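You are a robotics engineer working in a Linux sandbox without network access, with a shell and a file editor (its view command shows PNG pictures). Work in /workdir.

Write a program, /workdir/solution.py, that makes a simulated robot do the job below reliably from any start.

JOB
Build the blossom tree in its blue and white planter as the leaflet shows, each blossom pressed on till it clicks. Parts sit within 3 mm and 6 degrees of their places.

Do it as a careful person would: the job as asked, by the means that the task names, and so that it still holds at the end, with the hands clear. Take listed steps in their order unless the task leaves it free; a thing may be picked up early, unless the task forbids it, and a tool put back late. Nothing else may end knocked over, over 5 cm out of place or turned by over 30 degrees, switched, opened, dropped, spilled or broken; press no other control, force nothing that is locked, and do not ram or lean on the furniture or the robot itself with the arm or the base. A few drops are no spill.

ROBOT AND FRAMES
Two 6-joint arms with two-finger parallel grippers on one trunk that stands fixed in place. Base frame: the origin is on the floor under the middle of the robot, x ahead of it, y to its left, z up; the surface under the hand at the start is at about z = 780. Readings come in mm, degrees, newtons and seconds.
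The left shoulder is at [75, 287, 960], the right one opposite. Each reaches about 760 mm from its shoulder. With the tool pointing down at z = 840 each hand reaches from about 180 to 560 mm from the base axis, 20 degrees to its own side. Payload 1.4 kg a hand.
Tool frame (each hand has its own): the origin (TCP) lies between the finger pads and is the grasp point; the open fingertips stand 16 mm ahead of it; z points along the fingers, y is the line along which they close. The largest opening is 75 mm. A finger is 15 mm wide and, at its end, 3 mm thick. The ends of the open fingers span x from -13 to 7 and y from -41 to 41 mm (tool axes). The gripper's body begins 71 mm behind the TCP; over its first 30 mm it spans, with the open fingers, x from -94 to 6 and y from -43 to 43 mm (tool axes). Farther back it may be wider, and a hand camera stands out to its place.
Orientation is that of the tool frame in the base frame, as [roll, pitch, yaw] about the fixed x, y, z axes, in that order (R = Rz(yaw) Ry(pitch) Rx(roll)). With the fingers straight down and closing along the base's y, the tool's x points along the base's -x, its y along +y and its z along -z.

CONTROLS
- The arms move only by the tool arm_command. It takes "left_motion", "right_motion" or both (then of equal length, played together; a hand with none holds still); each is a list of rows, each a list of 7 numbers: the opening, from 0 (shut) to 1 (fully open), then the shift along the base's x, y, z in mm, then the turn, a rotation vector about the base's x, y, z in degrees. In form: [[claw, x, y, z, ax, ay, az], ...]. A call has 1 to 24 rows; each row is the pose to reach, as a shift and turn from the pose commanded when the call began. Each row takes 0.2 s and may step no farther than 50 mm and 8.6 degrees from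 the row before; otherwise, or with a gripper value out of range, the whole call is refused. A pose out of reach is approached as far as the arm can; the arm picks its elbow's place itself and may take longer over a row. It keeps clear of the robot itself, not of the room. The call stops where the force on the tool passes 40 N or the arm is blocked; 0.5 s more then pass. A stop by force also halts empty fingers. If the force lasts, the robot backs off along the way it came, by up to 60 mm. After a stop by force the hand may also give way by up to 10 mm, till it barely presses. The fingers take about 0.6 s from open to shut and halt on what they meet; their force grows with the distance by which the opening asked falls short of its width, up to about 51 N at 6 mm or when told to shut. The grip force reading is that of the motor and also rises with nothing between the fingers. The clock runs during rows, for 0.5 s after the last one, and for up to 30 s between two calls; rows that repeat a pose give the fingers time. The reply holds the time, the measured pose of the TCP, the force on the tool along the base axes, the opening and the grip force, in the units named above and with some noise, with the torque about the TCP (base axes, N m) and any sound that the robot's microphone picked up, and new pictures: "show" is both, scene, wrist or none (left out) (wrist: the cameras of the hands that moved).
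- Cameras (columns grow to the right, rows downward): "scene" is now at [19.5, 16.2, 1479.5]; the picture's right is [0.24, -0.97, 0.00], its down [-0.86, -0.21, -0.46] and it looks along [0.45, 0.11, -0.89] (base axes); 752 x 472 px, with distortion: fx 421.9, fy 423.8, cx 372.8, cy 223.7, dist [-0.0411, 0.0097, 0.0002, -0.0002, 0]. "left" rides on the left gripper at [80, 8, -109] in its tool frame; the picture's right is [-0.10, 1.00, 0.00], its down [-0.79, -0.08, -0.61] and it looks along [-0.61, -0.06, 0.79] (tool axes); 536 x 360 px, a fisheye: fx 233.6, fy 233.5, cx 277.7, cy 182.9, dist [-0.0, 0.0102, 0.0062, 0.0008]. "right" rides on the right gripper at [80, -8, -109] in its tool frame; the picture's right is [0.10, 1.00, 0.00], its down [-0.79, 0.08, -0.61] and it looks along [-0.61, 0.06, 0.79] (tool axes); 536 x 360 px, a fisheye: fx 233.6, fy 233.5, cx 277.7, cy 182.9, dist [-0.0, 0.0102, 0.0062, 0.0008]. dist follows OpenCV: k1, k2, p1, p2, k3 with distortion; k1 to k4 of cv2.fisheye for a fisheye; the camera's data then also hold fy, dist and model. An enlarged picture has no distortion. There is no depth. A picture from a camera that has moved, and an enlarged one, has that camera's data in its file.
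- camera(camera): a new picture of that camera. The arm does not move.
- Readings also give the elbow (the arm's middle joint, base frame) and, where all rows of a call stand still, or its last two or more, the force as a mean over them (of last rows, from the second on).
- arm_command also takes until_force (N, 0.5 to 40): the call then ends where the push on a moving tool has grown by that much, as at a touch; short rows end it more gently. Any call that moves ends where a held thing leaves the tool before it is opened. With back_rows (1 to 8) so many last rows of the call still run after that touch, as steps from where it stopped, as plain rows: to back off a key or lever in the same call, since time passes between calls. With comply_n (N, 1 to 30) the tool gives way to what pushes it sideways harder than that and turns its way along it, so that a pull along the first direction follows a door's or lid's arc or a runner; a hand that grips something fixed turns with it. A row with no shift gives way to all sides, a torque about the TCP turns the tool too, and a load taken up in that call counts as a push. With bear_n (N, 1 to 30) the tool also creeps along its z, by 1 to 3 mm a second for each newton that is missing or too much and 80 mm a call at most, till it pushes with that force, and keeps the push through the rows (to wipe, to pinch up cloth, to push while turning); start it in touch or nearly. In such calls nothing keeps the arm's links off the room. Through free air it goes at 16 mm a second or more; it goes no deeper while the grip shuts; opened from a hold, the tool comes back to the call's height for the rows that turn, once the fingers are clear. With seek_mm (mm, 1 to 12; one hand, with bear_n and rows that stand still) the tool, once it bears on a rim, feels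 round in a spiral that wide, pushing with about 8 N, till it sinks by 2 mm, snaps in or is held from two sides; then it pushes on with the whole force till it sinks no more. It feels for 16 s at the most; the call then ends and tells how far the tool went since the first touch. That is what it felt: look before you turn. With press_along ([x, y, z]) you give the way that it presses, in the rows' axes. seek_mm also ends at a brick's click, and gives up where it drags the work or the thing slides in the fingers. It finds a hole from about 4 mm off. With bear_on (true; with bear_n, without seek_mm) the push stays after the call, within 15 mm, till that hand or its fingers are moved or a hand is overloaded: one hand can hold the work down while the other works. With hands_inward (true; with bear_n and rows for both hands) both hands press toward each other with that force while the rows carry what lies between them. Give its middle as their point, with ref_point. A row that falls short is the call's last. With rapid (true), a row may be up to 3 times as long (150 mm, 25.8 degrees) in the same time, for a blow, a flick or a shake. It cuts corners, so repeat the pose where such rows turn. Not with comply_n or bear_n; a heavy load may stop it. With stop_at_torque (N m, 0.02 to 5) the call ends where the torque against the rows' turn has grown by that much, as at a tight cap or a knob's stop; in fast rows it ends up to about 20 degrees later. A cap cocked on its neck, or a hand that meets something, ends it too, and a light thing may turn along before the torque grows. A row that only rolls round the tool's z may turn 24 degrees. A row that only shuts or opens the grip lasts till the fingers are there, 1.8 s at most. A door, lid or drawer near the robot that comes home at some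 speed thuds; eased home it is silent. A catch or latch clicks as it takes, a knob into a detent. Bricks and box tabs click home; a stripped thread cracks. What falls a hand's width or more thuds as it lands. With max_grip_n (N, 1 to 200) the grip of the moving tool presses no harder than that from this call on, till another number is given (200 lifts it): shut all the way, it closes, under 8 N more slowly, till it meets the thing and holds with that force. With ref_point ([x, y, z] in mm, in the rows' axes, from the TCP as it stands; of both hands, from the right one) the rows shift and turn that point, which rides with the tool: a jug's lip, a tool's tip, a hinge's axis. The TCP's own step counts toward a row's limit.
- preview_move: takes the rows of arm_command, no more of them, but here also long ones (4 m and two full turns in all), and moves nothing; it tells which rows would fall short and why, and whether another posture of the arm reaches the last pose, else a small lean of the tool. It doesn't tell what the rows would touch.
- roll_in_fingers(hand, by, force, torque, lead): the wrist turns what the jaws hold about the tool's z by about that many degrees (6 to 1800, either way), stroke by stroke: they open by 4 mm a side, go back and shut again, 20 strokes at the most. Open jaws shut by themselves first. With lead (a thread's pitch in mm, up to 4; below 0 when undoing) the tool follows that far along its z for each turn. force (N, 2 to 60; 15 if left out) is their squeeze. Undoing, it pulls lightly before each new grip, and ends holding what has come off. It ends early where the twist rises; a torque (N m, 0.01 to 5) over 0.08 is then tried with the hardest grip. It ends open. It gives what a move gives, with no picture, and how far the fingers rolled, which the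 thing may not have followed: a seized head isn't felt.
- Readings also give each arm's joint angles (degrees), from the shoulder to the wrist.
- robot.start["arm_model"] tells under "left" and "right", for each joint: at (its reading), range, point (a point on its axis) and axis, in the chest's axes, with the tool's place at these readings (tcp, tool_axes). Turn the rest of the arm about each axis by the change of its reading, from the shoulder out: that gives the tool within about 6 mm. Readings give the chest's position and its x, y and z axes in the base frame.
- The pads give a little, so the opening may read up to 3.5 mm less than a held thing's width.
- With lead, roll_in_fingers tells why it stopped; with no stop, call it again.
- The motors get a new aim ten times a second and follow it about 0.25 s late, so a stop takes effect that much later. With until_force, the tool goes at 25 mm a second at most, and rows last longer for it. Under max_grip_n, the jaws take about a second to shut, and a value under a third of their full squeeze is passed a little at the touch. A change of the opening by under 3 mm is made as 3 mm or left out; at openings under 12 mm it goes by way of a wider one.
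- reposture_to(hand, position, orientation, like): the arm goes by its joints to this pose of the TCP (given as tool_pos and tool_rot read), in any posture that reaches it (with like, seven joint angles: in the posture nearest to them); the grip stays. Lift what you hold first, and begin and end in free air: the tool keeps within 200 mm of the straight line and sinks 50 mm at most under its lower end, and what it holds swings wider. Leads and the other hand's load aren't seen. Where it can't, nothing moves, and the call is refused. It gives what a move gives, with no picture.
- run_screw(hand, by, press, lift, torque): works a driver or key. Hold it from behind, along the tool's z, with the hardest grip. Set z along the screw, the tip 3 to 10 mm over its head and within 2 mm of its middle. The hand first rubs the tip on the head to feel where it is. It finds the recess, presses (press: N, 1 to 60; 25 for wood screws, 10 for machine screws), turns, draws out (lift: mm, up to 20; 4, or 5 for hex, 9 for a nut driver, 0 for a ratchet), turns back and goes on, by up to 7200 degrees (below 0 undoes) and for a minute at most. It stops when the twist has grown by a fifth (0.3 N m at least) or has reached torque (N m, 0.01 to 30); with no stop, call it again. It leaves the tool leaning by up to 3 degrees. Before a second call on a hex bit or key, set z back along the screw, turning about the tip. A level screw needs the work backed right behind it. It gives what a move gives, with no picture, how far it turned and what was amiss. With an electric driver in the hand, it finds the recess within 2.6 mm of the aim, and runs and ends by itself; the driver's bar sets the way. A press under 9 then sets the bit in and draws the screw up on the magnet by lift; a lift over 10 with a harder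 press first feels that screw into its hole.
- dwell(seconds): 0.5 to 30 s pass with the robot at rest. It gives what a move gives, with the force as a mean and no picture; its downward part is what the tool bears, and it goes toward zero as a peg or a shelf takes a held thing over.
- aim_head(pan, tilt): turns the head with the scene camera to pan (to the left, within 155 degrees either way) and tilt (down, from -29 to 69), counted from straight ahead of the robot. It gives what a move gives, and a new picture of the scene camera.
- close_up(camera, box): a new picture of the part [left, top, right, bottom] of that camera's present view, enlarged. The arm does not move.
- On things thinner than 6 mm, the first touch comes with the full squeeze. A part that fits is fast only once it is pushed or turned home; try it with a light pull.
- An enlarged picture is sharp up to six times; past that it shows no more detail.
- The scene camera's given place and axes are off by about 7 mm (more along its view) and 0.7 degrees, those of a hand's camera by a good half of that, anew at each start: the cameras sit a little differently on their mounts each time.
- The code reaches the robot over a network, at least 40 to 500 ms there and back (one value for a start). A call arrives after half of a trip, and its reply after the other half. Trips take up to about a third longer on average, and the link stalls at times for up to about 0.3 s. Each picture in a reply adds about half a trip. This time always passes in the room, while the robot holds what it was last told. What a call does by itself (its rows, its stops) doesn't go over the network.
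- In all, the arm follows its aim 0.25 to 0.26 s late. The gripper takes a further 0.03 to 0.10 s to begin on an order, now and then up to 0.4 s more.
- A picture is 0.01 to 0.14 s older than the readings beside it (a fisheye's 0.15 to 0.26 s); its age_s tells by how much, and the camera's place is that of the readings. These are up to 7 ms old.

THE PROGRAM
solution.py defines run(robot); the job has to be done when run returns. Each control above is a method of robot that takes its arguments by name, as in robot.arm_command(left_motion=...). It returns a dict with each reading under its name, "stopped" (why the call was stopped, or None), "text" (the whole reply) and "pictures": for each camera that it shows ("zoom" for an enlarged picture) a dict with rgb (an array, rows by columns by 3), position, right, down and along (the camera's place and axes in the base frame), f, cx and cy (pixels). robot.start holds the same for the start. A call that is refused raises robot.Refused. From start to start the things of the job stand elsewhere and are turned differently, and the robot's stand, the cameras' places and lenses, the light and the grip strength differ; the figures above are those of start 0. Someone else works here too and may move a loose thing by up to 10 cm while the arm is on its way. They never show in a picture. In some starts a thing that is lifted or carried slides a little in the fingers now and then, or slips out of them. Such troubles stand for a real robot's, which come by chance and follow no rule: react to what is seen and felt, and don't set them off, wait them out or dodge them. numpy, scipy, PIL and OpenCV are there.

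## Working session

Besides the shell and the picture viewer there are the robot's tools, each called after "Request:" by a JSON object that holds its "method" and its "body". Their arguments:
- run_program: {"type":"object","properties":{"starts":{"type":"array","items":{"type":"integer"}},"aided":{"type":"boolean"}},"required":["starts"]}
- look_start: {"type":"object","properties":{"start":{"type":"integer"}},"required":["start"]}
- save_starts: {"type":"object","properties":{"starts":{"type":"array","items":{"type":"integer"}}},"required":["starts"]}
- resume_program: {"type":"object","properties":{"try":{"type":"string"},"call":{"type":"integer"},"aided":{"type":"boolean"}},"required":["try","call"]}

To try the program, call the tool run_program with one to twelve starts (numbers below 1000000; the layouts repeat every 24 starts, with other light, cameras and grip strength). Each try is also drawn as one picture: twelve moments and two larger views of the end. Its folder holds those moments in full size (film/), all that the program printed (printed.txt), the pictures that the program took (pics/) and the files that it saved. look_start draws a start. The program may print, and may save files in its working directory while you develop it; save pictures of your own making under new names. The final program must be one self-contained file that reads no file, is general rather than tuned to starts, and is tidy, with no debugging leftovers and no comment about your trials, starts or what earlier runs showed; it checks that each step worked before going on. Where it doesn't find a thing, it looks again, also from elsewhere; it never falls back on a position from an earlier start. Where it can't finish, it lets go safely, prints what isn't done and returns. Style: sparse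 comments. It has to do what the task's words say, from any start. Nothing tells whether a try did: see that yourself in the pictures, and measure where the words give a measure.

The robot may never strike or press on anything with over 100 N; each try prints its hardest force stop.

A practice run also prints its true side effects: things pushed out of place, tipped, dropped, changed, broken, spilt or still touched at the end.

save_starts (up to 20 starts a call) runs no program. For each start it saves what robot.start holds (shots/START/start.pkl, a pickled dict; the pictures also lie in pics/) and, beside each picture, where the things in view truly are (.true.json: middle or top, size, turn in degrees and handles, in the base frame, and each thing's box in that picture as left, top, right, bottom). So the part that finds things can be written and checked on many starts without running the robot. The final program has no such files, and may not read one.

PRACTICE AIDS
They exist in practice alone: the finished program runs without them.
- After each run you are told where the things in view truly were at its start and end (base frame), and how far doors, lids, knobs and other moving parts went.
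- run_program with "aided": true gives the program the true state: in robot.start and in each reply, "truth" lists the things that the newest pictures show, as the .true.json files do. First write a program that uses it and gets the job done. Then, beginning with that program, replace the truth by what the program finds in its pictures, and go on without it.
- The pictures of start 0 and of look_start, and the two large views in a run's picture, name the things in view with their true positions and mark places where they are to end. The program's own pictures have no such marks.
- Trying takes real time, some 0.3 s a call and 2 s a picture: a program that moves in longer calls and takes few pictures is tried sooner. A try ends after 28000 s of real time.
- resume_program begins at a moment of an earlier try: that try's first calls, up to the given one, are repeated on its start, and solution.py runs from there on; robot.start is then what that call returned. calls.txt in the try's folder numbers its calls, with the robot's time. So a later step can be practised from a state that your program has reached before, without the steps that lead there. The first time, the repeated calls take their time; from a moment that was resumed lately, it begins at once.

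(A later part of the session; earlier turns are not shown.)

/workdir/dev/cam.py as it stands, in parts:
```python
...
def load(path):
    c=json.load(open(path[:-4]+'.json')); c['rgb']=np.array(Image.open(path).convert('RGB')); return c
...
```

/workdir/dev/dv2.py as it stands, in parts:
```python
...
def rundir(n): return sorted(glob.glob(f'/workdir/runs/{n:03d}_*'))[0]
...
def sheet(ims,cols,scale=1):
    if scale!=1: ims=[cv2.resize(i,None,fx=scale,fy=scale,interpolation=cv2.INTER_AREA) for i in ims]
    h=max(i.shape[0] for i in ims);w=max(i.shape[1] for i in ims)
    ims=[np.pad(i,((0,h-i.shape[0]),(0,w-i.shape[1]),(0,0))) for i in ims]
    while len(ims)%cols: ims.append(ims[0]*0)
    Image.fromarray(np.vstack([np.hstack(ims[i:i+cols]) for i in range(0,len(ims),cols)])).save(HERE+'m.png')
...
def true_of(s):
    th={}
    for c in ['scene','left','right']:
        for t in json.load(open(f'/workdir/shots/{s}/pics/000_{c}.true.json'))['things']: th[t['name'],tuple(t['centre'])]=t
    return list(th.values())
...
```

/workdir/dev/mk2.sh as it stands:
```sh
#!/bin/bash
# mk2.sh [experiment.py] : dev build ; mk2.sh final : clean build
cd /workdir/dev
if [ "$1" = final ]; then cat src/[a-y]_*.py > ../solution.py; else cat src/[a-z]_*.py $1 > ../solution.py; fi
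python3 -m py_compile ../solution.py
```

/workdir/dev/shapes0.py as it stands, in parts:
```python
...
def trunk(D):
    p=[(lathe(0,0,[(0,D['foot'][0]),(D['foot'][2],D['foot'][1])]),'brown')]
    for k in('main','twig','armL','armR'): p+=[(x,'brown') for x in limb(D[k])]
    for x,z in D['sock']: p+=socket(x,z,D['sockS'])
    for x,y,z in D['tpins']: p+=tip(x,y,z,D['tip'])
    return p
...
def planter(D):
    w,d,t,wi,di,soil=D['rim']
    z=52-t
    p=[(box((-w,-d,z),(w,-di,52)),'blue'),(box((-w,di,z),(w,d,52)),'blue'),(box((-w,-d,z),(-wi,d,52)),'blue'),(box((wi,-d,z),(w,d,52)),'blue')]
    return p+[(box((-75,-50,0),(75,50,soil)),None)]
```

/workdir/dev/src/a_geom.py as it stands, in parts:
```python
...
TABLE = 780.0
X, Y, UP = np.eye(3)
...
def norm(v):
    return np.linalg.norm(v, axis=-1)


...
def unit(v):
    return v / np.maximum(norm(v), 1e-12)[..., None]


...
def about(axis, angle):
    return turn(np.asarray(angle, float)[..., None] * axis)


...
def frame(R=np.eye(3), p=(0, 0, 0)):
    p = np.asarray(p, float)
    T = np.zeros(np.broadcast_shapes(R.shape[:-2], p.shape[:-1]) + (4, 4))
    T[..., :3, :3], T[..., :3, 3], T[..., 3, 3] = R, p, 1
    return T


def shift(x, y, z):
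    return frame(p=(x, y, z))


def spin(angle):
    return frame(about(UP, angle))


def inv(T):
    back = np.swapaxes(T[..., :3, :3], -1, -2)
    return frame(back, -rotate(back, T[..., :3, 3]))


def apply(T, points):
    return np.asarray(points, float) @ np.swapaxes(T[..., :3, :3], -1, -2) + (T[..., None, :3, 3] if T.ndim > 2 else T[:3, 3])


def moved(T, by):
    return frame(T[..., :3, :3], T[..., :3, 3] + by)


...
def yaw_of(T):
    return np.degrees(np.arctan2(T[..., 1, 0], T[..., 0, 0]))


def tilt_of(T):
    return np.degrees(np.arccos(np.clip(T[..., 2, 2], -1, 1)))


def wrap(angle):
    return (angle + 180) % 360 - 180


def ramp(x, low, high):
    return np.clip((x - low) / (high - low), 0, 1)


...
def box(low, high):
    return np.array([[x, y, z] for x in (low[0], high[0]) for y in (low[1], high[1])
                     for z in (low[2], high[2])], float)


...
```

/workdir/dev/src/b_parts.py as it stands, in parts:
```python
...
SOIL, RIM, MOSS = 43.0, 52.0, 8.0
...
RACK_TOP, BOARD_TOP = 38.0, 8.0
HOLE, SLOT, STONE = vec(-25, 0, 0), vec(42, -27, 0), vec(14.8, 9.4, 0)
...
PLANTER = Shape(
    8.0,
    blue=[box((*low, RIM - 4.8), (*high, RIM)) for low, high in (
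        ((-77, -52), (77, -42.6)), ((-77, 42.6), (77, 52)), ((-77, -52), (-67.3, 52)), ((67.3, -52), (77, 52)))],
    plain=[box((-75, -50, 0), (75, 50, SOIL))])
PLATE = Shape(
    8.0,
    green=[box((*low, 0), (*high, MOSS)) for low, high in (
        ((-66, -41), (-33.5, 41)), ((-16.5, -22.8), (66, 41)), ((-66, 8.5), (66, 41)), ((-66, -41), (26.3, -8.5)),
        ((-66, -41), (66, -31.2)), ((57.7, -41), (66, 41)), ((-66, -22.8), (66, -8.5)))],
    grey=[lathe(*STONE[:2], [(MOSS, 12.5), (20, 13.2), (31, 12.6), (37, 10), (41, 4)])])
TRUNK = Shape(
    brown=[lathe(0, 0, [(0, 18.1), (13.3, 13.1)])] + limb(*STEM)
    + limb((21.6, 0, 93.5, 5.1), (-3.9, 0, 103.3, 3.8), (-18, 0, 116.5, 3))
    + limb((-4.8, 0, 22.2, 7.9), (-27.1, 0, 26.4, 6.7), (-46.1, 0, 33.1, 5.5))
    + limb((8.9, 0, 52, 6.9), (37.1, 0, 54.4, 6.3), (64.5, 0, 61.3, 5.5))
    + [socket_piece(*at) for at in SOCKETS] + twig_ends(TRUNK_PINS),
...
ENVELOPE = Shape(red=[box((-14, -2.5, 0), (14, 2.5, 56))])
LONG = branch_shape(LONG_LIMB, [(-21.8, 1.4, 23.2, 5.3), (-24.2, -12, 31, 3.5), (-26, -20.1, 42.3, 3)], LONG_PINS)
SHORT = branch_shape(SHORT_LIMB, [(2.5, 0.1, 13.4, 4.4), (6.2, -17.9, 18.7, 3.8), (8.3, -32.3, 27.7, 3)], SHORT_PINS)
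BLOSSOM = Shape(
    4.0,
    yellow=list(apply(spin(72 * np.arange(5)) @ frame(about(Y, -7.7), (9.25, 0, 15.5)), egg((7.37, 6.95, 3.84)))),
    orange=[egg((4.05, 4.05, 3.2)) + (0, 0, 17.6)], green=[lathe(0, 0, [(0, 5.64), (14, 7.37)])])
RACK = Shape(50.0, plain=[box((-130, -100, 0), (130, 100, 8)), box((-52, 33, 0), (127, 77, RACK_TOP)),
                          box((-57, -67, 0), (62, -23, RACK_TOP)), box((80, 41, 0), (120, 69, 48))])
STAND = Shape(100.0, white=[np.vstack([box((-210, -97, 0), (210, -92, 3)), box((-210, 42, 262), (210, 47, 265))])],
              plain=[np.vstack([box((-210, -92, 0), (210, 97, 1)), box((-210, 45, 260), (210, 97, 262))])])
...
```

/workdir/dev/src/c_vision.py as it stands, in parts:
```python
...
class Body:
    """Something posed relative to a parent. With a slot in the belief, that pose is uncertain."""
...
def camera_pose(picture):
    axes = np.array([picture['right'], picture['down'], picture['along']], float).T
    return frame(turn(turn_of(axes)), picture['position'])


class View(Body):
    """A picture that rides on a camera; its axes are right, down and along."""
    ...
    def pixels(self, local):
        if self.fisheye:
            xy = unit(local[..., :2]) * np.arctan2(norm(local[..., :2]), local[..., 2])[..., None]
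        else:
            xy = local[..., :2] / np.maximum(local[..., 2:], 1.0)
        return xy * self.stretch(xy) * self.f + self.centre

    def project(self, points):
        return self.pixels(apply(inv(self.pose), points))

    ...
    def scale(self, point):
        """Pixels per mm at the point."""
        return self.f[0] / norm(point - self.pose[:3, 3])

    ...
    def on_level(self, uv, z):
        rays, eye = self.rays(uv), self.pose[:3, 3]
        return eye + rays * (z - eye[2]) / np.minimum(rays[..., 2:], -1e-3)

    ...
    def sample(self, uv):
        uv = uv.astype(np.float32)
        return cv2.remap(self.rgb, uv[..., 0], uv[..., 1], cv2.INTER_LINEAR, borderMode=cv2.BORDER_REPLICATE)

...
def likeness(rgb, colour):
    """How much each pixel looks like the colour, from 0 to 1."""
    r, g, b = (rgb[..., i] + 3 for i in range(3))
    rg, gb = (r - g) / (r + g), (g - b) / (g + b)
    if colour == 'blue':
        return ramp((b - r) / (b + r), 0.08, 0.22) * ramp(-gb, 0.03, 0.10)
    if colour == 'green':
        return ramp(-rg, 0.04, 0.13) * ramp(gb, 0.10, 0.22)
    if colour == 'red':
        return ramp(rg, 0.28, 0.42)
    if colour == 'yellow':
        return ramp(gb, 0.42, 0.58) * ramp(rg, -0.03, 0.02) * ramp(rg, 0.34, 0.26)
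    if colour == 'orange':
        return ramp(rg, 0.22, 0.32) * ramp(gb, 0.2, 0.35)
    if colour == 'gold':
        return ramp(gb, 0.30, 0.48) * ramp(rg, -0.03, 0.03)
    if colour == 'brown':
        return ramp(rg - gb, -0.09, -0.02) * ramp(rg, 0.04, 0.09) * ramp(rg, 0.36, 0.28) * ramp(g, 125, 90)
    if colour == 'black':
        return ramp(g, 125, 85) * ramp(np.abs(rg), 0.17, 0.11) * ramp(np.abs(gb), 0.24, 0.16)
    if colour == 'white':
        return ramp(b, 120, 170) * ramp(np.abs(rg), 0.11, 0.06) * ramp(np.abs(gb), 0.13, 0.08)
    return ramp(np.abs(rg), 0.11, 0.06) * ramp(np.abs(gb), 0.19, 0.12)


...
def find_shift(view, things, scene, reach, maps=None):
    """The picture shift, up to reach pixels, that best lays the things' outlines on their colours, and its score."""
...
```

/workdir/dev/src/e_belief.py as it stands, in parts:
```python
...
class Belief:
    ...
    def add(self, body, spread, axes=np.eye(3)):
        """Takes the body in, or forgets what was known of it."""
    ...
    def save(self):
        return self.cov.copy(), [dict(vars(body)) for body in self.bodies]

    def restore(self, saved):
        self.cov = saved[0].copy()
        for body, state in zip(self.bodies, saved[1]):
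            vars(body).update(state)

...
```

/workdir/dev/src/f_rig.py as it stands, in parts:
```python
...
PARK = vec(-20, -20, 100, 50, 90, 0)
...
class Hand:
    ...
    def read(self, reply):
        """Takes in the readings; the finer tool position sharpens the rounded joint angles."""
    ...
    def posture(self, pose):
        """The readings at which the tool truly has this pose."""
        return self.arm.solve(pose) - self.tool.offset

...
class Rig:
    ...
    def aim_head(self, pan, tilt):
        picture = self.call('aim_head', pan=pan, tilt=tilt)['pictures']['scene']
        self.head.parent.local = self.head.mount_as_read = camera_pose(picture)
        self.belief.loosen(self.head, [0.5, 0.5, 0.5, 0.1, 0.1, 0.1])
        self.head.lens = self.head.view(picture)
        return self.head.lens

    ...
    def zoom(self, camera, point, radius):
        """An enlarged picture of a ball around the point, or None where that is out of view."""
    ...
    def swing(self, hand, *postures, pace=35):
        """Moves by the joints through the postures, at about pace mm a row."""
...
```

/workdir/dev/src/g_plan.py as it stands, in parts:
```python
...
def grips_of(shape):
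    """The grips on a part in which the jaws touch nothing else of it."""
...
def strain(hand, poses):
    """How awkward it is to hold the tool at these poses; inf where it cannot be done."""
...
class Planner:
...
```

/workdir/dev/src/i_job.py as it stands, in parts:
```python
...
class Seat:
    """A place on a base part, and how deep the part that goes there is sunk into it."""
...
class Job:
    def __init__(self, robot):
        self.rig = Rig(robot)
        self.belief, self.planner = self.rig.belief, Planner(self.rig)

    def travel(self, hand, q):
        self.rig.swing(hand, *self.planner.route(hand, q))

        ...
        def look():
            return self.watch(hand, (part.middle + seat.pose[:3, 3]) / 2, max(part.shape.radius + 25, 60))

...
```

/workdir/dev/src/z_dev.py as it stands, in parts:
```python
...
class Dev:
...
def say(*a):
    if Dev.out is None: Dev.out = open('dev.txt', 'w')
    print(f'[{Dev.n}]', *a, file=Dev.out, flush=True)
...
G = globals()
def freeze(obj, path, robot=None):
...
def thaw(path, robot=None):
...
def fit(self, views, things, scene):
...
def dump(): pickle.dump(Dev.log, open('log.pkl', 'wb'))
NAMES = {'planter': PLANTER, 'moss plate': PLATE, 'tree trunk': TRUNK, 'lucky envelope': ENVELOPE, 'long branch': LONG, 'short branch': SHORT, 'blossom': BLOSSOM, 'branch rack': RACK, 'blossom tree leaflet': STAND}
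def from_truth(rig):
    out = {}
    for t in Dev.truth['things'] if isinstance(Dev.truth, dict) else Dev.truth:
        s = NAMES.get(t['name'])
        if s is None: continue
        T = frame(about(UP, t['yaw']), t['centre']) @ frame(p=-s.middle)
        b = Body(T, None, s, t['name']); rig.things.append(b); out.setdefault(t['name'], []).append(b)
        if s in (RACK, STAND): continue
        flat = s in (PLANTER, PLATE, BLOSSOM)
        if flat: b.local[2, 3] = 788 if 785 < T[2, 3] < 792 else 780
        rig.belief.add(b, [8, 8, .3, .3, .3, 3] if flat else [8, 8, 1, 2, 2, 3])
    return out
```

View /workdir/dev/m.png

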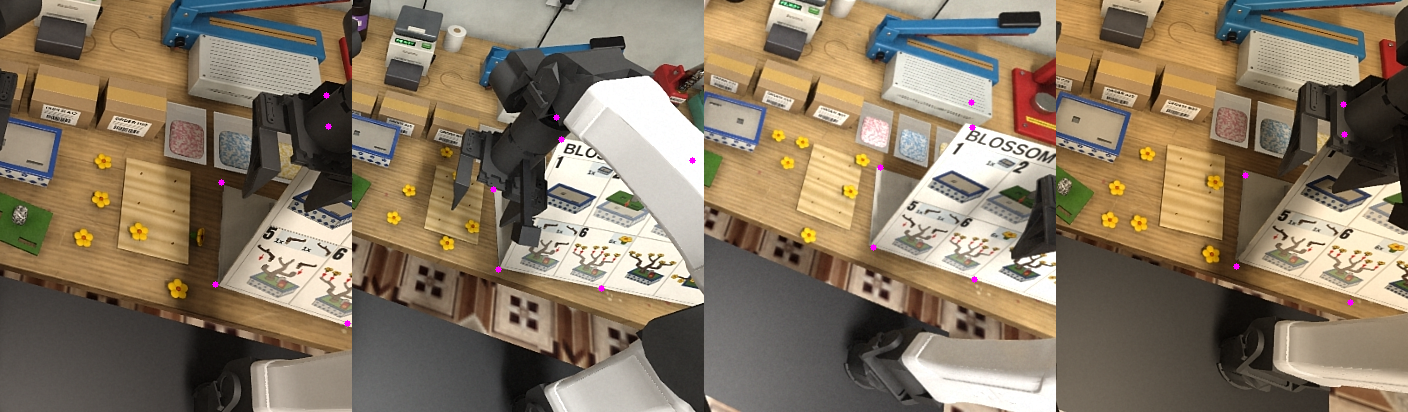

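```bash
cd /workdir/dev; cat > src/h_find.py <<'EOF'


# ---------------------------------------------------------------- finding things

GOOD = 0.62
LOOKOUTS = [(10, 60), (40, 57), (-25, 57), (5, 69)]
ON_RACK = {TRUNK: (-20, 55), ENVELOPE: (100, 55), LONG: (-30, -45), SHORT: (35, -45)}
BLOB_AREA = {PLANTER: (1200, 14000), PLATE: (1500, 16000), TRUNK: (500, 7000), ENVELOPE: (200, 2200),
             LONG: (150, 2200), SHORT: (150, 2000), BLOSSOM: (90, 3000)}


@functools.cache
def ways_to_lie(shape):
    """Poses in which the part rests on a level at z = 0, other than upright."""
    if shape is PLANTER:
        return []
    if shape is BLOSSOM:
        turns = [about(Y, -55), about(Y, 180)]
    else:
        i = np.arange(1500) + 0.5
        down = about(UP, 137.5 * i) @ X * np.sqrt(1 - (1 - i / 750) ** 2)[:, None] + (1 - i / 750)[:, None] * UP
        height = ((shape.points - shape.skin.mean(0)) @ down.T).max(0)
        lowest = height <= np.where(down @ down.T > 0.9, height, np.inf).min(1)
        down = down[lowest & (down[:, 2] > -0.9) & (height < 2.5 * height.min() + 8)]
        turns = [about(unit(np.cross(d, -UP)), np.degrees(np.arccos(-d[2]))) for d in down]
    return [frame(R, (0, 0, -(shape.points @ R[2]).min())) for R in turns]


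def cover(view, bodies):
    mask = np.zeros(view.rgb.shape[:2], np.uint8)
    for body in bodies:
        local = apply(inv(view.pose) @ body.pose, body.shape.points)
        for piece in np.split(local, body.shape.first[1:-1]):
            if piece[:, 2].min() > 15:
                cv2.fillConvexPoly(mask, cv2.convexHull(view.pixels(piece).round().astype(np.int32)), 1)
    return cv2.dilate(mask, np.ones((5, 5), np.uint8)) > 0


def best_fit(view, thing, pose, scene, reach, maps):
    """Slides the thing on its level, up to reach mm from the pose, to where it suits the picture best."""
    trial = Body(pose, shape=thing.shape)
    middle = trial.middle
    miss, score = find_shift(view, [trial], scene, reach * view.scale(middle), maps)
    return score, moved(pose, view.on_level(view.project(middle) + miss, middle[2]) - middle)


class Finder:
    def __init__(self, rig):
        self.rig, self.belief = rig, rig.belief

    def spots(self, view, thing):
        """Rays' points on the work area with the thing's colour that no known thing explains."""
        shape, rig = thing.shape, self.rig
        colour = shape.colours[0]
        known = [t for t in rig.scene if t is not thing and (t.shape.colours[0] in (colour, 'white', 'black') or not t.name)]
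        mask = ((likeness(view.rgb, colour) > 0.4) & ~cover(view, known)).astype(np.uint8)
        count, labels = cv2.connectedComponents(cv2.dilate(mask, np.ones((3, 3), np.uint8)))
        found = []
        for label in range(1, count):
            uv = np.argwhere((labels == label) & (mask > 0))[:, ::-1]
            point = view.on_level(uv.mean(0), TABLE + (70 if shape is TRUNK else 20))
            area, (least, most) = len(uv) / view.scale(point) ** 2, BLOB_AREA[shape]
            if least < area < most and 130 < point[0] < 720 and abs(point[1]) < 620:
                found.append((abs(np.log(area / np.sqrt(least * most))), point))
        return [point for _, point in sorted(found, key=lambda item: item[0])]

    def guesses(self, view, thing, point, rests):
        """Likely poses of the thing near the point, best first."""
        shape, maps, found = thing.shape, {}, []
        scene = [body for body in self.rig.scene if body is not thing and body.shape is not RACK]
        for rest in rests:
            round_about = shape is BLOSSOM and abs(rest[2, 2]) > 0.9
            for yaw in np.arange(0, 72 if round_about else 360, 12):
                pose = spin(yaw) @ rest
                middle = apply(pose, shape.middle)
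                pose = moved(pose, view.on_level(view.project(point), middle[2]) - middle)
                found.append(best_fit(view, thing, pose, scene, 12 + 0.4 * shape.radius, maps))
        found.sort(key=lambda item: -item[0])
        return [pose for score, pose in found[:4] if score > max(0.2, 0.75 * found[0][0])]

    def settle(self, thing, pose):
        """Puts the thing into the belief afresh, resting at about this pose."""
        upright = tilt_of(pose) < 1
        height = 0.3 if upright and thing.shape in (PLANTER, PLATE) else 4
        lean = 0.3 if upright and thing.shape in (PLANTER, PLATE, BLOSSOM) else 2 if upright else 10
        thing.parent, thing.local = None, pose
        self.belief.add(thing, [12, 12, height, lean, lean, 8])

    def identify(self, view, thing, point, rests):
        saved, trials = self.belief.save(), []
        for pose in self.guesses(view, thing, point, rests):
            self.settle(thing, pose)
            support = self.belief.fit([view], [thing], self.rig.scene).get(thing, 0)
            if support >= GOOD:
                trials.append((support + find_shift(view, [thing], self.rig.scene, 1)[1], self.belief.save()))
            self.belief.restore(saved)
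        if trials:
            self.belief.restore(max(trials, key=lambda trial: trial[0])[1])
        return bool(trials)

    def turn_planter(self, view, planter):
        """The rim looks the same both ways round; the dark hole and slot tell which end is which."""
        marks = np.vstack([HOLE + box((-3, -3, 0), (3, 3, 0)), SLOT + box((-9, -1, 0), (9, 1, 0))]) + SOIL * UP
        light = [view.sample(view.project(apply(planter.pose @ spin(a), marks))[None])[0, :8].mean() for a in (0, 180)]
        if light[1] < light[0]:
            self.settle(planter, planter.pose @ spin(180))
            self.belief.fit([view], [planter], self.rig.scene)
        return min(light) < 0.9 * max(light)

    def locate(self, thing, camera, whole):
        """Looks for a thing in a camera's whole picture, enlarging each likely spot."""
        rig, shape = self.rig, thing.shape
        if thing.slot is None:
            self.belief.add(thing, [1] * 6)
        level = TABLE + (RACK_TOP if shape in ON_RACK else BOARD_TOP / 2 if shape is BLOSSOM else 0)
        rests = [shift(0, 0, level)] + [moved(rest, (TABLE + 2) * UP) for rest in ways_to_lie(shape)]
        spots = self.spots(whole, thing)
        if thing in rig.things:
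            spots.sort(key=lambda point: norm(point - thing.middle))
        for point in spots[:6]:
            view = rig.zoom(camera, point, 1.2 * shape.radius + 25)
            if view and self.identify(view, thing, point, rests) and (shape is not PLANTER or self.turn_planter(view, thing)):
                if thing not in rig.things:
                    rig.things.append(thing)
                return True
        return False

    def locate_stand(self, view):
        """The leaflet's stand, from the outline of its sheet."""
        stand, maps = Body(shape=STAND, name='leaflet'), {}
        poses = [frame(about(UP, yaw), (x, y, TABLE)) for yaw in (-97, -90, -83)
                 for x in range(280, 581, 60) for y in range(-660, -399, 65)]
        score, pose = max((best_fit(view, stand, pose, self.rig.scene, 50, maps) for pose in poses), key=lambda f: f[0])
        score, stand.local = best_fit(view, stand, pose, self.rig.scene, 15, maps)
        if score > 0.25:
            self.rig.things.append(stand)
        return score
EOF
python3 - <<'EOF'
def sub(f,a,b):
    s=open(f).read(); assert a in s,(f,a); open(f,'w').write(s.replace(a,b))
sub('/workdir/dev/src/i_job.py',"""    def travel(self""","""    def survey(self):
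        rig, finder = self.rig, self.finder
        for hand in rig.hands:
            rig.swing(hand, hand.q - (0, 14, 0, 0, 0, 0), PARK)
            rig.look([hand.camera], hand.pose[:3, 3], 65, hand.fingers)
        say('stand', finder.locate_stand(rig.aim_head(-40, 52)))
        whole = rig.aim_head(*LOOKOUTS[0])
        self.planter, self.plate, self.trunk, self.envelope, self.long, self.short = (
            Body(shape=shape, name=name) for shape, name in (
                (PLANTER, 'planter'), (PLATE, 'moss plate'), (TRUNK, 'tree trunk'), (ENVELOPE, 'lucky envelope'),
                (LONG, 'long branch'), (SHORT, 'short branch')))
        self.blossoms = [Body(shape=BLOSSOM, name='blossom') for _ in range(6)]
        for thing in [self.planter, self.plate, self.trunk] + self.blossoms:
            say('found', thing.name, finder.locate(thing, rig.head, whole))
        rack = frame(about(UP, yaw_of(self.trunk.pose)), self.trunk.pose[:3, 3]) @ shift(20, -55, -RACK_TOP)
        rig.things.append(Body(rack, shape=RACK, name='rack'))
        racked = [self.envelope, self.long, self.short]
        for thing in racked:
            finder.settle(thing, rack @ shift(*ON_RACK[thing.shape], RACK_TOP))
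            rig.things.append(thing)
        rig.look([rig.head], apply(rack, (10, 0, 60)), 140, racked + [self.trunk])

    def travel(self""")
sub('/workdir/dev/src/i_job.py',"self.belief, self.planner = self.rig.belief, Planner(self.rig)","self.belief, self.planner, self.finder = self.rig.belief, Planner(self.rig), Finder(self.rig)")
sub('/workdir/dev/src/z_dev.py',"def from_truth(rig):","""def compare(rig, only=None):
    T = Dev.truth['things'] if isinstance(Dev.truth, dict) else Dev.truth or []
    o = []
    for b in only or rig.things:
        c = [t for t in T if NAMES.get(t['name']) is b.shape]
        if not c: continue
        t = min(c, key=lambda t: norm(b.middle - t['centre'])); dy = wrap(yaw_of(b.pose) - t['yaw'])
        if b.shape is BLOSSOM: dy = (dy + 36) % 72 - 36
        o.append('%s(%.0f,%.0f,%.0f|%.0f,%.0f/%d)' % (b.name[:5], *(b.middle - t['centre']), dy, tilt_of(b.pose), t['tilt']))
    return ' '.join(o)
def from_truth(rig):""")
EOF
cat > x3.py <<'EOF'
def run(robot):
    try:
        job = Job(robot); job.survey(); print(len(job.rig.things), compare(job.rig)); freeze(job, 'C.pk')
    finally: dump()
EOF
./mk2.sh x3.py; python3 -c "
from dv2 import *
for n,s in NAMES.items():
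    if s not in (RACK,STAND): print(n,[(T[2,:3].round(2).tolist(),round(T[2,3])) for T in ways_to_lie(s)])"
```

```text
planter []
moss plate [([-0.01, 0.57, -0.82], 31)]
tree trunk [([0.11, 0.99, -0.08], 18), ([0.07, -1.0, -0.07], 18)]
lucky envelope [([-0.02, -1.0, -0.03], 4), ([0.07, 1.0, -0.01], 4), ([1.0, 0.02, -0.0], 14)]
long branch [([-0.06, -0.95, -0.29], 11), ([0.26, 0.88, 0.4], 11), ([0.51, -0.08, 0.86], 14)]
short branch [([0.4, -0.41, -0.82], 18), ([-0.55, 0.63, 0.55], 13)]
blossom [([0.82, 0.0, 0.57], 5), ([-0.0, 0.0, -1.0], 21)]
```

Request:
{"method": "run_program", "body": {"starts": [0,3,10,19], "aided": true}}

```text
start 0: the program ran to its end; ended at 18 s after 16 calls; force stops 0; side effects: none; picture: runs/019_start0/film.png
truly, at the start (base frame, mm): planter middle [404.0, 40.0, 806.0], turned -91.0 degrees; moss plate middle [279.0, 18.0, 801.0], turned -99.0 degrees; tree trunk middle [418.0, 352.0, 878.0], turned -106.0 degrees; lucky envelope middle [387.0, 245.0, 846.0], turned -106.0 degrees; long branch middle [330.0, 435.0, 837.0], turned -106.0 degrees; short branch middle [289.0, 317.0, 831.0], turned -106.0 degrees; blossom middle [429.0, -125.0, 790.0], turned 97.0 degrees; blossom middle [274.0, -110.0, 790.0], turned -65.0 degrees; blossom middle [328.0, -301.0, 791.0], turned 144.0 degrees; blossom middle [228.0, -270.0, 790.0], turned 151.0 degrees; blossom middle [353.0, -130.0, 790.0], turned -105.0 degrees; blossom middle [305.0, -198.0, 798.0], turned 153.0 degrees; blossom board middle [365.0, -229.0, 786.0], turned -90.0 degrees; blossom tree leaflet middle [335.0, -555.0, 913.0], turned -94.0 degrees; bead pouch middle [545.0, -280.0, 787.0], turned -90.0 degrees; bead pouch middle [545.0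, -375.0, 787.0], turned -90.0 degrees
truly, at the end (base frame, mm): planter middle [404.0, 40.0, 806.0], turned -91.0 degrees; moss plate middle [279.0, 18.0, 801.0], turned -99.0 degrees; tree trunk middle [418.0, 352.0, 878.0], turned -106.0 degrees; lucky envelope middle [387.0, 245.0, 846.0], turned -106.0 degrees; long branch middle [330.0, 435.0, 837.0], turned -106.0 degrees; short branch middle [289.0, 317.0, 831.0], turned -106.0 degrees; blossom middle [429.0, -125.0, 790.0], turned 97.0 degrees; blossom middle [274.0, -110.0, 790.0], turned -65.0 degrees; blossom middle [328.0, -301.0, 791.0], turned 144.0 degrees; blossom middle [228.0, -270.0, 790.0], turned 151.0 degrees; blossom middle [353.0, -130.0, 790.0], turned -105.0 degrees; blossom middle [305.0, -198.0, 798.0], turned 153.0 degrees; blossom tree leaflet middle [335.0, -555.0, 913.0], turned -94.0 degrees; branch rack middle [362.0, 357.0, 804.0], turned -106.0 degrees; blossom board middle [365.0, -229.0, 786.0], turned -90.0 degrees; bead pouch middle [545.0, -375.0, 787.0], turned -90.0 degrees
14 leafl(-9,-56,-0|-3,0/0) plant(7,-4,-0|-0,0/0) moss (6,-3,-0|-0,0/0) tree (8,-5,1|-1,1/0) bloss(4,-4,2|-24,55/55) bloss(7,-6,-0|-0,0/0) bloss(6,-4,-0|-0,0/0) bloss(7,-5,-2|-0,0/0) bloss(6,-3,-1|-1,0/0) bloss(4,-3,2|-0,0/0) rack(9,-4,1|-1,0/0) lucky(7,-4,1|-1,0/0) long (9,-3,0|-1,3/3) short(8,-3,-0|-1,2/2)

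start 3: the program ran to its end; ended at 24 s after 21 calls; force stops 0; side effects: none; picture: runs/019_start3/film.png
truly, at the start (base frame, mm): planter middle [560.0, -8.0, 806.0], turned -96.0 degrees; moss plate middle [424.0, -25.0, 801.0], turned -85.0 degrees; tree trunk middle [601.0, 343.0, 878.0], turned -91.0 degrees; lucky envelope middle [598.0, 232.0, 846.0], turned -91.0 degrees; long branch middle [494.0, 401.0, 837.0], turned -91.0 degrees; short branch middle [485.0, 276.0, 831.0], turned -91.0 degrees; blossom middle [540.0, -311.0, 798.0], turned -145.0 degrees; blossom middle [394.0, -313.0, 798.0], turned 103.0 degrees; blossom middle [425.0, -248.0, 798.0], turned 144.0 degrees; blossom middle [498.0, -240.0, 798.0], turned -129.0 degrees; blossom middle [551.0, -213.0, 798.0], turned -129.0 degrees; blossom middle [436.0, -151.0, 790.0], turned 170.0 degrees; blossom tree leaflet middle [499.0, -591.0, 913.0], turned -94.0 degrees; blossom board middle [478.0, -276.0, 786.0], turned -81.0 degrees
truly, at the end (base frame, mm): planter middle [560.0, -8.0, 806.0], turned -96.0 degrees; moss plate middle [424.0, -25.0, 801.0], turned -85.0 degrees; tree trunk middle [601.0, 343.0, 878.0], turned -91.0 degrees; lucky envelope middle [598.0, 232.0, 846.0], turned -91.0 degrees; long branch middle [494.0, 401.0, 837.0], turned -91.0 degrees; short branch middle [485.0, 276.0, 831.0], turned -91.0 degrees; blossom middle [540.0, -311.0, 798.0], turned -145.0 degrees; blossom middle [394.0, -313.0, 798.0], turned 103.0 degrees; blossom middle [425.0, -248.0, 798.0], turned 144.0 degrees; blossom middle [498.0, -240.0, 798.0], turned -129.0 degrees; blossom middle [551.0, -213.0, 798.0], turned -129.0 degrees; blossom middle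 [436.0, -151.0, 790.0], turned 170.0 degrees; blossom tree leaflet middle [499.0, -591.0, 913.0], turned -94.0 degrees; blossom board middle [478.0, -276.0, 786.0], turned -81.0 degrees; thank-you card middle [410.0, 600.0, 780.0], turned -90.0 degrees; branch rack middle [545.0, 333.0, 804.0], turned -91.0 degrees
13 leafl(17,3,-0|4,0/0) plant(-1,6,0|0,0/0) moss (-0,4,-1|-0,0/0) bloss(2,5,-1|0,0/0) bloss(2,4,-1|-0,0/0) bloss(3,4,-1|0,0/0) bloss(2,3,-1|0,0/0) bloss(4,2,-3|-0,0/0) bloss(2,4,-1|0,0/0) rack(-525,-388,-818|91,0/0) lucky(-478,-232,-818|91,0/0) long (-539,-510,-816|91,0/3) short(-407,-390,-817|91,0/2)

start 10: the program ran to its end; ended at 20 s after 20 calls; force stops 0; side effects: none; picture: runs/019_start10/film.png
truly, at the start (base frame, mm): planter middle [445.0, 62.0, 806.0], turned 94.0 degrees; moss plate middle [325.0, 113.0, 801.0], turned 88.0 degrees; tree trunk middle [477.0, 347.0, 878.0], turned -91.0 degrees; lucky envelope middle [475.0, 236.0, 846.0], turned -91.0 degrees; long branch middle [369.0, 404.0, 837.0], turned -91.0 degrees; short branch middle [362.0, 279.0, 831.0], turned -91.0 degrees; blossom middle [465.0, -59.0, 790.0], turned -164.0 degrees; blossom middle [385.0, -243.0, 798.0], turned 65.0 degrees; blossom middle [403.0, -98.0, 790.0], turned 101.0 degrees; blossom middle [258.0, -181.0, 790.0], turned -40.0 degrees; blossom middle [469.0, -117.0, 790.0], turned -178.0 degrees; blossom middle [473.0, -256.0, 798.0], turned 138.0 degrees; blossom tree leaflet middle [399.0, -515.0, 913.0], turned -86.0 degrees; thank-you card middle [310.0, 650.0, 780.0], turned -90.0 degrees; ink pad middle [430.0, 610.0, 788.0], turned -90.0 degrees; branch rack middle [422.0, 337.0, 804.0], turned -91.0 degrees
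truly, at the end (base frame, mm): planter middle [445.0, 62.0, 806.0], turned 94.0 degrees; moss plate middle [325.0, 113.0, 801.0], turned 88.0 degrees; tree trunk middle [477.0, 347.0, 878.0], turned -91.0 degrees; lucky envelope middle [475.0, 236.0, 846.0], turned -91.0 degrees; long branch middle [369.0, 404.0, 837.0], turned -91.0 degrees; short branch middle [362.0, 279.0, 831.0], turned -91.0 degrees; blossom middle [465.0, -59.0, 790.0], turned -164.0 degrees; blossom middle [385.0, -243.0, 798.0], turned 65.0 degrees; blossom middle [403.0, -98.0, 790.0], turned 101.0 degrees; blossom middle [258.0, -181.0, 790.0], turned -40.0 degrees; blossom middle [469.0, -117.0, 790.0], turned -178.0 degrees; blossom middle [473.0, -256.0, 798.0], turned 138.0 degrees; blossom tree leaflet middle [399.0, -515.0, 913.0], turned -86.0 degrees; branch rack middle [422.0, 337.0, 804.0], turned -91.0 degrees; ink pad middle [430.0, 610.0, 788.0], turned -90.0 degrees; blossom board middle [395.0, -205.0, 786.0], turned -90.0 degrees
14 leafl(5,12,-0|3,0/0) plant(0,2,0|1,0/0) moss (-0,-0,-1|1,0/0) tree (-3,2,1|0,1/0) bloss(4,1,-0|1,0/0) bloss(3,1,-1|1,0/0) bloss(3,2,-1|0,0/0) bloss(4,-1,-1|1,0/0) bloss(6,-1,-3|-0,0/0) bloss(2,-1,0|-0,0/0) rack(-2,1,1|1,0/0) lucky(-1,2,1|0,0/0) long (-2,1,-0|0,3/3) short(-2,1,-0|0,2/2)

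start 19: the program ran to its end; ended at 23 s after 26 calls; force stops 0; side effects: none; picture: runs/019_start19/film.png
truly, at the start (base frame, mm): planter middle [417.0, -13.0, 806.0], turned -94.0 degrees; moss plate middle [289.0, -33.0, 801.0], turned -99.0 degrees; tree trunk middle [383.0, 309.0, 878.0], turned -86.0 degrees; lucky envelope middle [391.0, 198.0, 846.0], turned -86.0 degrees; long branch middle [272.0, 356.0, 838.0], turned -86.0 degrees; short branch middle [275.0, 231.0, 831.0], turned -86.0 degrees; blossom middle [292.0, -123.0, 790.0], turned -113.0 degrees; blossom middle [220.0, -139.0, 790.0], turned 85.0 degrees; blossom middle [348.0, -190.0, 798.0], turned 112.0 degrees; blossom middle [463.0, -238.0, 790.0], turned 19.0 degrees; blossom middle [274.0, -285.0, 798.0], turned -151.0 degrees; blossom middle [333.0, -281.0, 798.0], turned 45.0 degrees; blossom board middle [325.0, -244.0, 786.0], turned -90.0 degrees; parcel middle [545.0, -210.0, 815.0], turned -90.0 degrees; bead pouch middle [545.0, -330.0, 787.0], turned -90.0 degrees; blossom tree leaflet middle [324.0, -586.0, 913.0], turned -87.0 degrees
truly, at the end (base frame, mm): planter middle [417.0, -13.0, 806.0], turned -94.0 degrees; moss plate middle [289.0, -33.0, 801.0], turned -99.0 degrees; tree trunk middle [383.0, 309.0, 878.0], turned -86.0 degrees; lucky envelope middle [391.0, 198.0, 846.0], turned -86.0 degrees; long branch middle [272.0, 356.0, 838.0], turned -86.0 degrees; short branch middle [275.0, 231.0, 831.0], turned -86.0 degrees; blossom middle [292.0, -123.0, 790.0], turned -113.0 degrees; blossom middle [220.0, -139.0, 790.0], turned 85.0 degrees; blossom middle [348.0, -190.0, 798.0], turned 112.0 degrees; blossom middle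 [463.0, -238.0, 790.0], turned 19.0 degrees; blossom middle [274.0, -285.0, 798.0], turned -151.0 degrees; blossom middle [333.0, -281.0, 798.0], turned 45.0 degrees; blossom tree leaflet middle [324.0, -586.0, 913.0], turned -87.0 degrees; branch rack middle [329.0, 293.0, 804.0], turned -86.0 degrees; ink pad middle [380.0, 560.0, 788.0], turned -90.0 degrees; blossom board middle [325.0, -244.0, 786.0], turned -90.0 degrees
14 leafl(6,6,-0|4,0/0) plant(-2,2,0|0,0/0) moss (-1,0,-1|0,0/0) tree (-5,1,1|1,0/0) bloss(2,-0,-2|0,0/0) bloss(0,-1,-5|0,179/180) bloss(1,-0,-2|1,0/0) bloss(3,1,-2|0,0/0) bloss(3,-0,-1|1,0/0) bloss(2,-1,-2|-0,0/0) rack(-5,2,1|1,0/0) lucky(-3,2,0|1,0/0) long (-5,1,-0|1,4/4) short(-5,1,-0|1,2/3)
```

```bash
cd /workdir; for r in runs/019* runs/02*; do echo $r; grep -v "look" $r/dev.txt | tr '\n' ' '; grep -c look $r/dev.txt; done
```

```text
runs/019_start0
[5] stand 0.2958310286980122 [7] found planter True [8] found moss plate True [9] found tree trunk True [10] found blossom True [11] found blossom True [12] found blossom True [13] found blossom True [14] found blossom True [15] found blossom True 26
runs/019_start10
[5] stand 0.3738594874739647 [7] found planter True [8] found moss plate True [13] found tree trunk True [14] found blossom True [15] found blossom True [16] found blossom True [17] found blossom True [18] found blossom True [19] found blossom True 27
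runs/019_start19
[5] stand 0.4336285920192798 [7] found planter True [8] found moss plate True [12] found tree trunk True [14] found blossom True [16] found blossom True [18] found blossom True [20] found blossom True [22] found blossom True [25] found blossom True 28
runs/019_start3
[5] stand 0.43681469559669495 [7] found planter True [8] found moss plate True [14] found tree trunk False [15] found blossom True [16] found blossom True [17] found blossom True [18] found blossom True [19] found blossom True [20] found blossom True 19
runs/02*grep: runs/02*/dev.txt: No such file or directory
grep: runs/02*/dev.txt: No such file or directory
```

```bash
cd /workdir/dev; cat > u5.py <<'EOF'
from dv2 import *
ims=[]
for s,k,c in ((0,5,'white'),(3,6,'brown')):
    f=sorted(glob.glob(f'/workdir/runs/019_start{s}/pics/*scene.png'))[k-4]
    a=np.array(Image.open(f).convert('RGB')); l=likeness(a.astype(np.float32),c)
    ims+=[a,np.repeat((l*255).astype(np.uint8)[...,None],3,2)]
sheet(ims,2,.9)
EOF
python3 u5.py
```

```text
(no output)
```

View /workdir/dev/m.png

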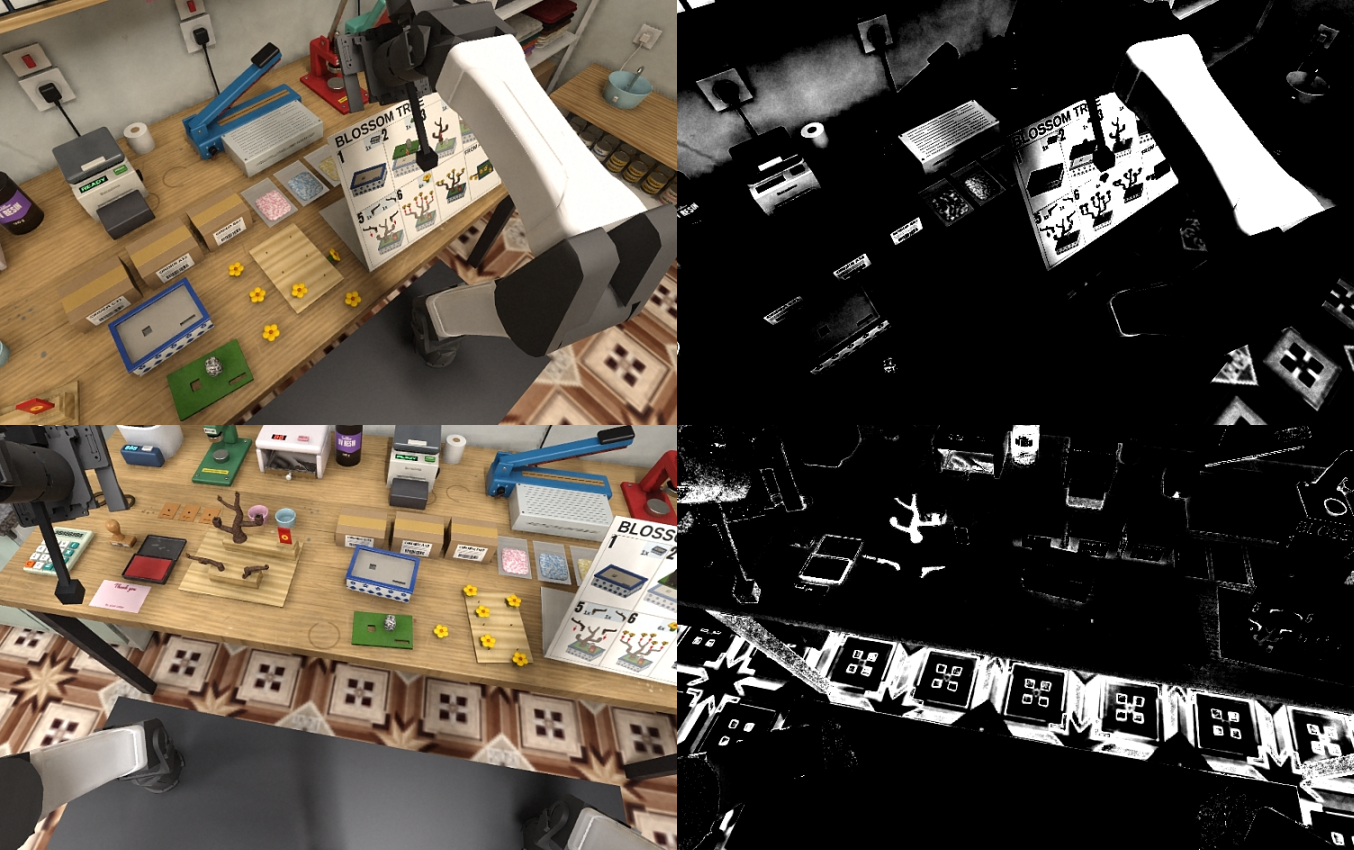

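```bash
cd /workdir/dev; cat > ed.py <<'EOF'
def sub(f,a,b):
    f='/workdir/dev/src/'+f if '/' not in f else f
    s=open(f).read(); assert s.count(a)==1,(f,s.count(a),a); open(f,'w').write(s.replace(a,b))
def between(f,a,b,new):
    f='/workdir/dev/src/'+f if '/' not in f else f
    s=open(f).read(); i=s.index(a); j=s.index(b,i+1) if b else len(s); open(f,'w').write(s[:i]+new+s[j:])
EOF
python3 - <<'EOF'
from ed import *
sub('c_vision.py',"ramp(b, 120, 170) * ramp(np.abs(rg), 0.11, 0.06) * ramp(np.abs(gb), 0.13, 0.08)","ramp(b, 50, 150) * ramp(np.abs(rg), 0.13, 0.08) * ramp(np.abs(gb), 0.18, 0.11)")
sub('h_find.py',"""                found.append((abs(np.log(area / np.sqrt(least * most))), point))
        return [point for _, point in sorted(found, key=lambda item: item[0])]""","""                found.append(point)
        return found""")
between('h_find.py',"    def guesses","    def settle",'''    def guesses(self, view, thing, point, rests, step):
        """Scores and poses of the thing near the point, best first."""
        shape, maps, found = thing.shape, {}, []
        scene = [body for hand in self.rig.hands for body in hand.bodies]
        for rest in rests:
            round_about = shape is BLOSSOM and abs(rest[2, 2]) > 0.9
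            for yaw in np.arange(0, 72 if round_about else 360, step):
                pose = spin(yaw) @ rest
                middle = apply(pose, shape.middle)
                pose = moved(pose, view.on_level(view.project(point), middle[2]) - middle)
                found.append(best_fit(view, thing, pose, scene, 12 + 0.4 * shape.radius, maps))
        return sorted(found, key=lambda item: -item[0])

''')
sub('h_find.py',"""        for pose in self.guesses(view, thing, point, rests):
            self.settle""","""        guesses = self.guesses(view, thing, point, rests, 12)
        for pose in [pose for score, pose in guesses[:4] if score > max(0.2, 0.8 * guesses[0][0])]:
            self.settle""")
sub('h_find.py',"""        spots = self.spots(whole, thing)
        if thing in rig.things:
            spots.sort(key=lambda point: norm(point - thing.middle))
        for point in spots[:6]:
""","""        spots = [(self.guesses(whole, thing, point, rests, 24)[0][0], point) for point in self.spots(whole, thing)]
        if thing in rig.things:
            spots = [(score - norm(point - thing.middle) / 600, point) for score, point in spots]
        for _, point in sorted(spots, key=lambda spot: -spot[0])[:4]:
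""")
EOF
cat >> dv2.py <<'EOF'
def pic_of(f):
    c=json.load(open(f[:-4]+'.json')); c['rgb']=np.array(Image.open(f).convert('RGB')); return c
EOF
cat > u6.py <<'EOF'
from dv2 import *
for s in (0,3,10,19):
    job=thaw(f'/workdir/runs/019_start{s}/C.pk'); rig=job.rig
    fs=sorted(glob.glob(f'/workdir/runs/019_start{s}/pics/*scene.png'))
    rig.things=[]
    for f in fs[1:3]:
        p=pic_of(f); v=View(p,Body(camera_pose(p)),camera_pose(p)); rig.things=[]; t=time.time()
        sc=job.finder.locate_stand(v); tr=[t for t in true_of(s) if 'leaflet' in t['name']][0]
        print(s,round(sc,2),rig.things and (rig.things[0].middle-tr['centre'],yaw_of(rig.things[0].pose)-tr['yaw']),round(time.time()-t,1))
    t=time.time(); k=job.trunk; rests=[shift(0,0,818)]+[moved(r,782*UP) for r in ways_to_lie(TRUNK)]
    print(sorted([(round(job.finder.guesses(v,k,p,rests,24)[0][0],2),p.round().tolist()) for p in job.finder.spots(v,k)])[::-1][:4],time.time()-t)
EOF
python3 u6.py
```

```text
0 0.43 (array([ -3.94, -10.39,  -0.5 ]), np.float64(-3.0)) 0.3
0 0.45 (array([-8.39, -6.79, -0.5 ]), np.float64(-3.0)) 0.2
[(0.38, [150.0, -476.0, 850.0]), (0.27, [515.0, 349.0, 850.0]), (0.26, [437.0, 357.0, 850.0]), (0.16, [335.0, 411.0, 850.0])] 1.5440516471862793
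3 0.33 (array([17.23,  2.77, -0.5 ]), np.float64(4.000000000000014)) 0.2
3 0.29 (array([16.41, -2.63, -0.5 ]), np.float64(4.000000000000014)) 0.2
[(0.56, [640.0, 365.0, 850.0]), (0.19, [254.0, 8.0, 850.0]), (0.17, [256.0, 346.0, 850.0]), (0.16, [463.0, 525.0, 850.0])] 1.6033947467803955
10 0.33 (array([ 5.41, 12.44, -0.5 ]), np.float64(3.0)) 0.2
10 0.33 (array([11.24, 13.75, -0.5 ]), np.float64(3.0)) 0.2
[(0.45, [492.0, 370.0, 850.0]), (0.27, [141.0, -613.0, 850.0]), (0.19, [189.0, 117.0, 850.0]), (0.16, [363.0, 548.0, 850.0])] 1.860600471496582
19 0.36 (array([ 5.92,  6.27, -0.5 ]), np.float64(4.0)) 0.2
19 0.34 (array([  7.45, -16.97,  -0.5 ]), np.float64(-2.999999999999986)) 0.2
[(0.28, [391.0, 324.0, 850.0]), (0.21, [170.0, -251.0, 850.0]), (0.21, [166.0, 266.0, 850.0]), (0.2, [169.0, -108.0, 850.0])] 1.7261314392089844
```

```bash
cd /workdir/dev; cat > u7.py <<'EOF'
from dv2 import *
job,(T,)=thaw(rundir(18)+'/C040.pk'); rig=job.rig; P,K=T['planter'][0],T['tree trunk'][0]
rig.things.remove(T['moss plate'][0])
seat=Seat(P,HOLE+51*UP,28,0); G=grips_of(TRUNK); poses=np.array([g.pose for g in G]); h=rig.hands[0]
a=strain(h,K.pose@poses); b=strain(h,seat.pose@poses); c=strain(h,moved(seat.pose@poses,53*UP)); d=strain(h,moved(K.pose@poses,53*UP))
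print(np.isfinite(a).sum(),np.isfinite(b).sum(),np.isfinite(c).sum(),np.isfinite(d).sum())
for i in np.nonzero(np.isfinite(a+b))[0]: print(round(G[i].width),poses[i][:3,2],h.posture(K.pose@poses[i]).round(),h.posture(seat.pose@poses[i]).round(),np.r_[a[i],b[i],c[i],d[i]])
for w in (13.2,17.2,21.2): print(w,[(g.pose[:3,2].round(1).tolist(),g.pose[:3,1].round(1).tolist()) for g in G if abs(g.width-w)<.1 and g.pose[1,2]>.3][:14])
EOF
python3 u7.py
```

```text
41 26 21 32
21 [ 0.31  0.   -0.95] [-15.  54.  57.  77.  74.  61.] [ 21.  61.  41.  73.  73. 106.] [1.08 1.22  inf  inf]
13.2 []
17.2 []
21.2 [([0.0, 0.6, -0.8], [0.8, -0.5, -0.3]), ([0.0, 0.8, -0.5], [0.9, -0.3, -0.4]), ([0.1, 0.9, -0.4], [0.9, -0.3, -0.4]), ([0.2, 1.0, -0.3], [0.9, -0.3, -0.4]), ([-0.1, 0.9, -0.3], [0.9, 0.0, -0.4]), ([-0.1, 1.0, -0.2], [0.9, 0.0, -0.4]), ([-0.3, 1.0, -0.1], [0.9, 0.3, -0.4]), ([-0.5, 0.9, 0.0], [0.8, 0.5, -0.3]), ([-0.7, 0.7, 0.1], [0.7, 0.7, -0.3]), ([-0.9, 0.5, 0.2], [0.5, 0.9, -0.2]), ([0.2, 1.0, -0.1], [-0.9, 0.3, 0.4])]
```

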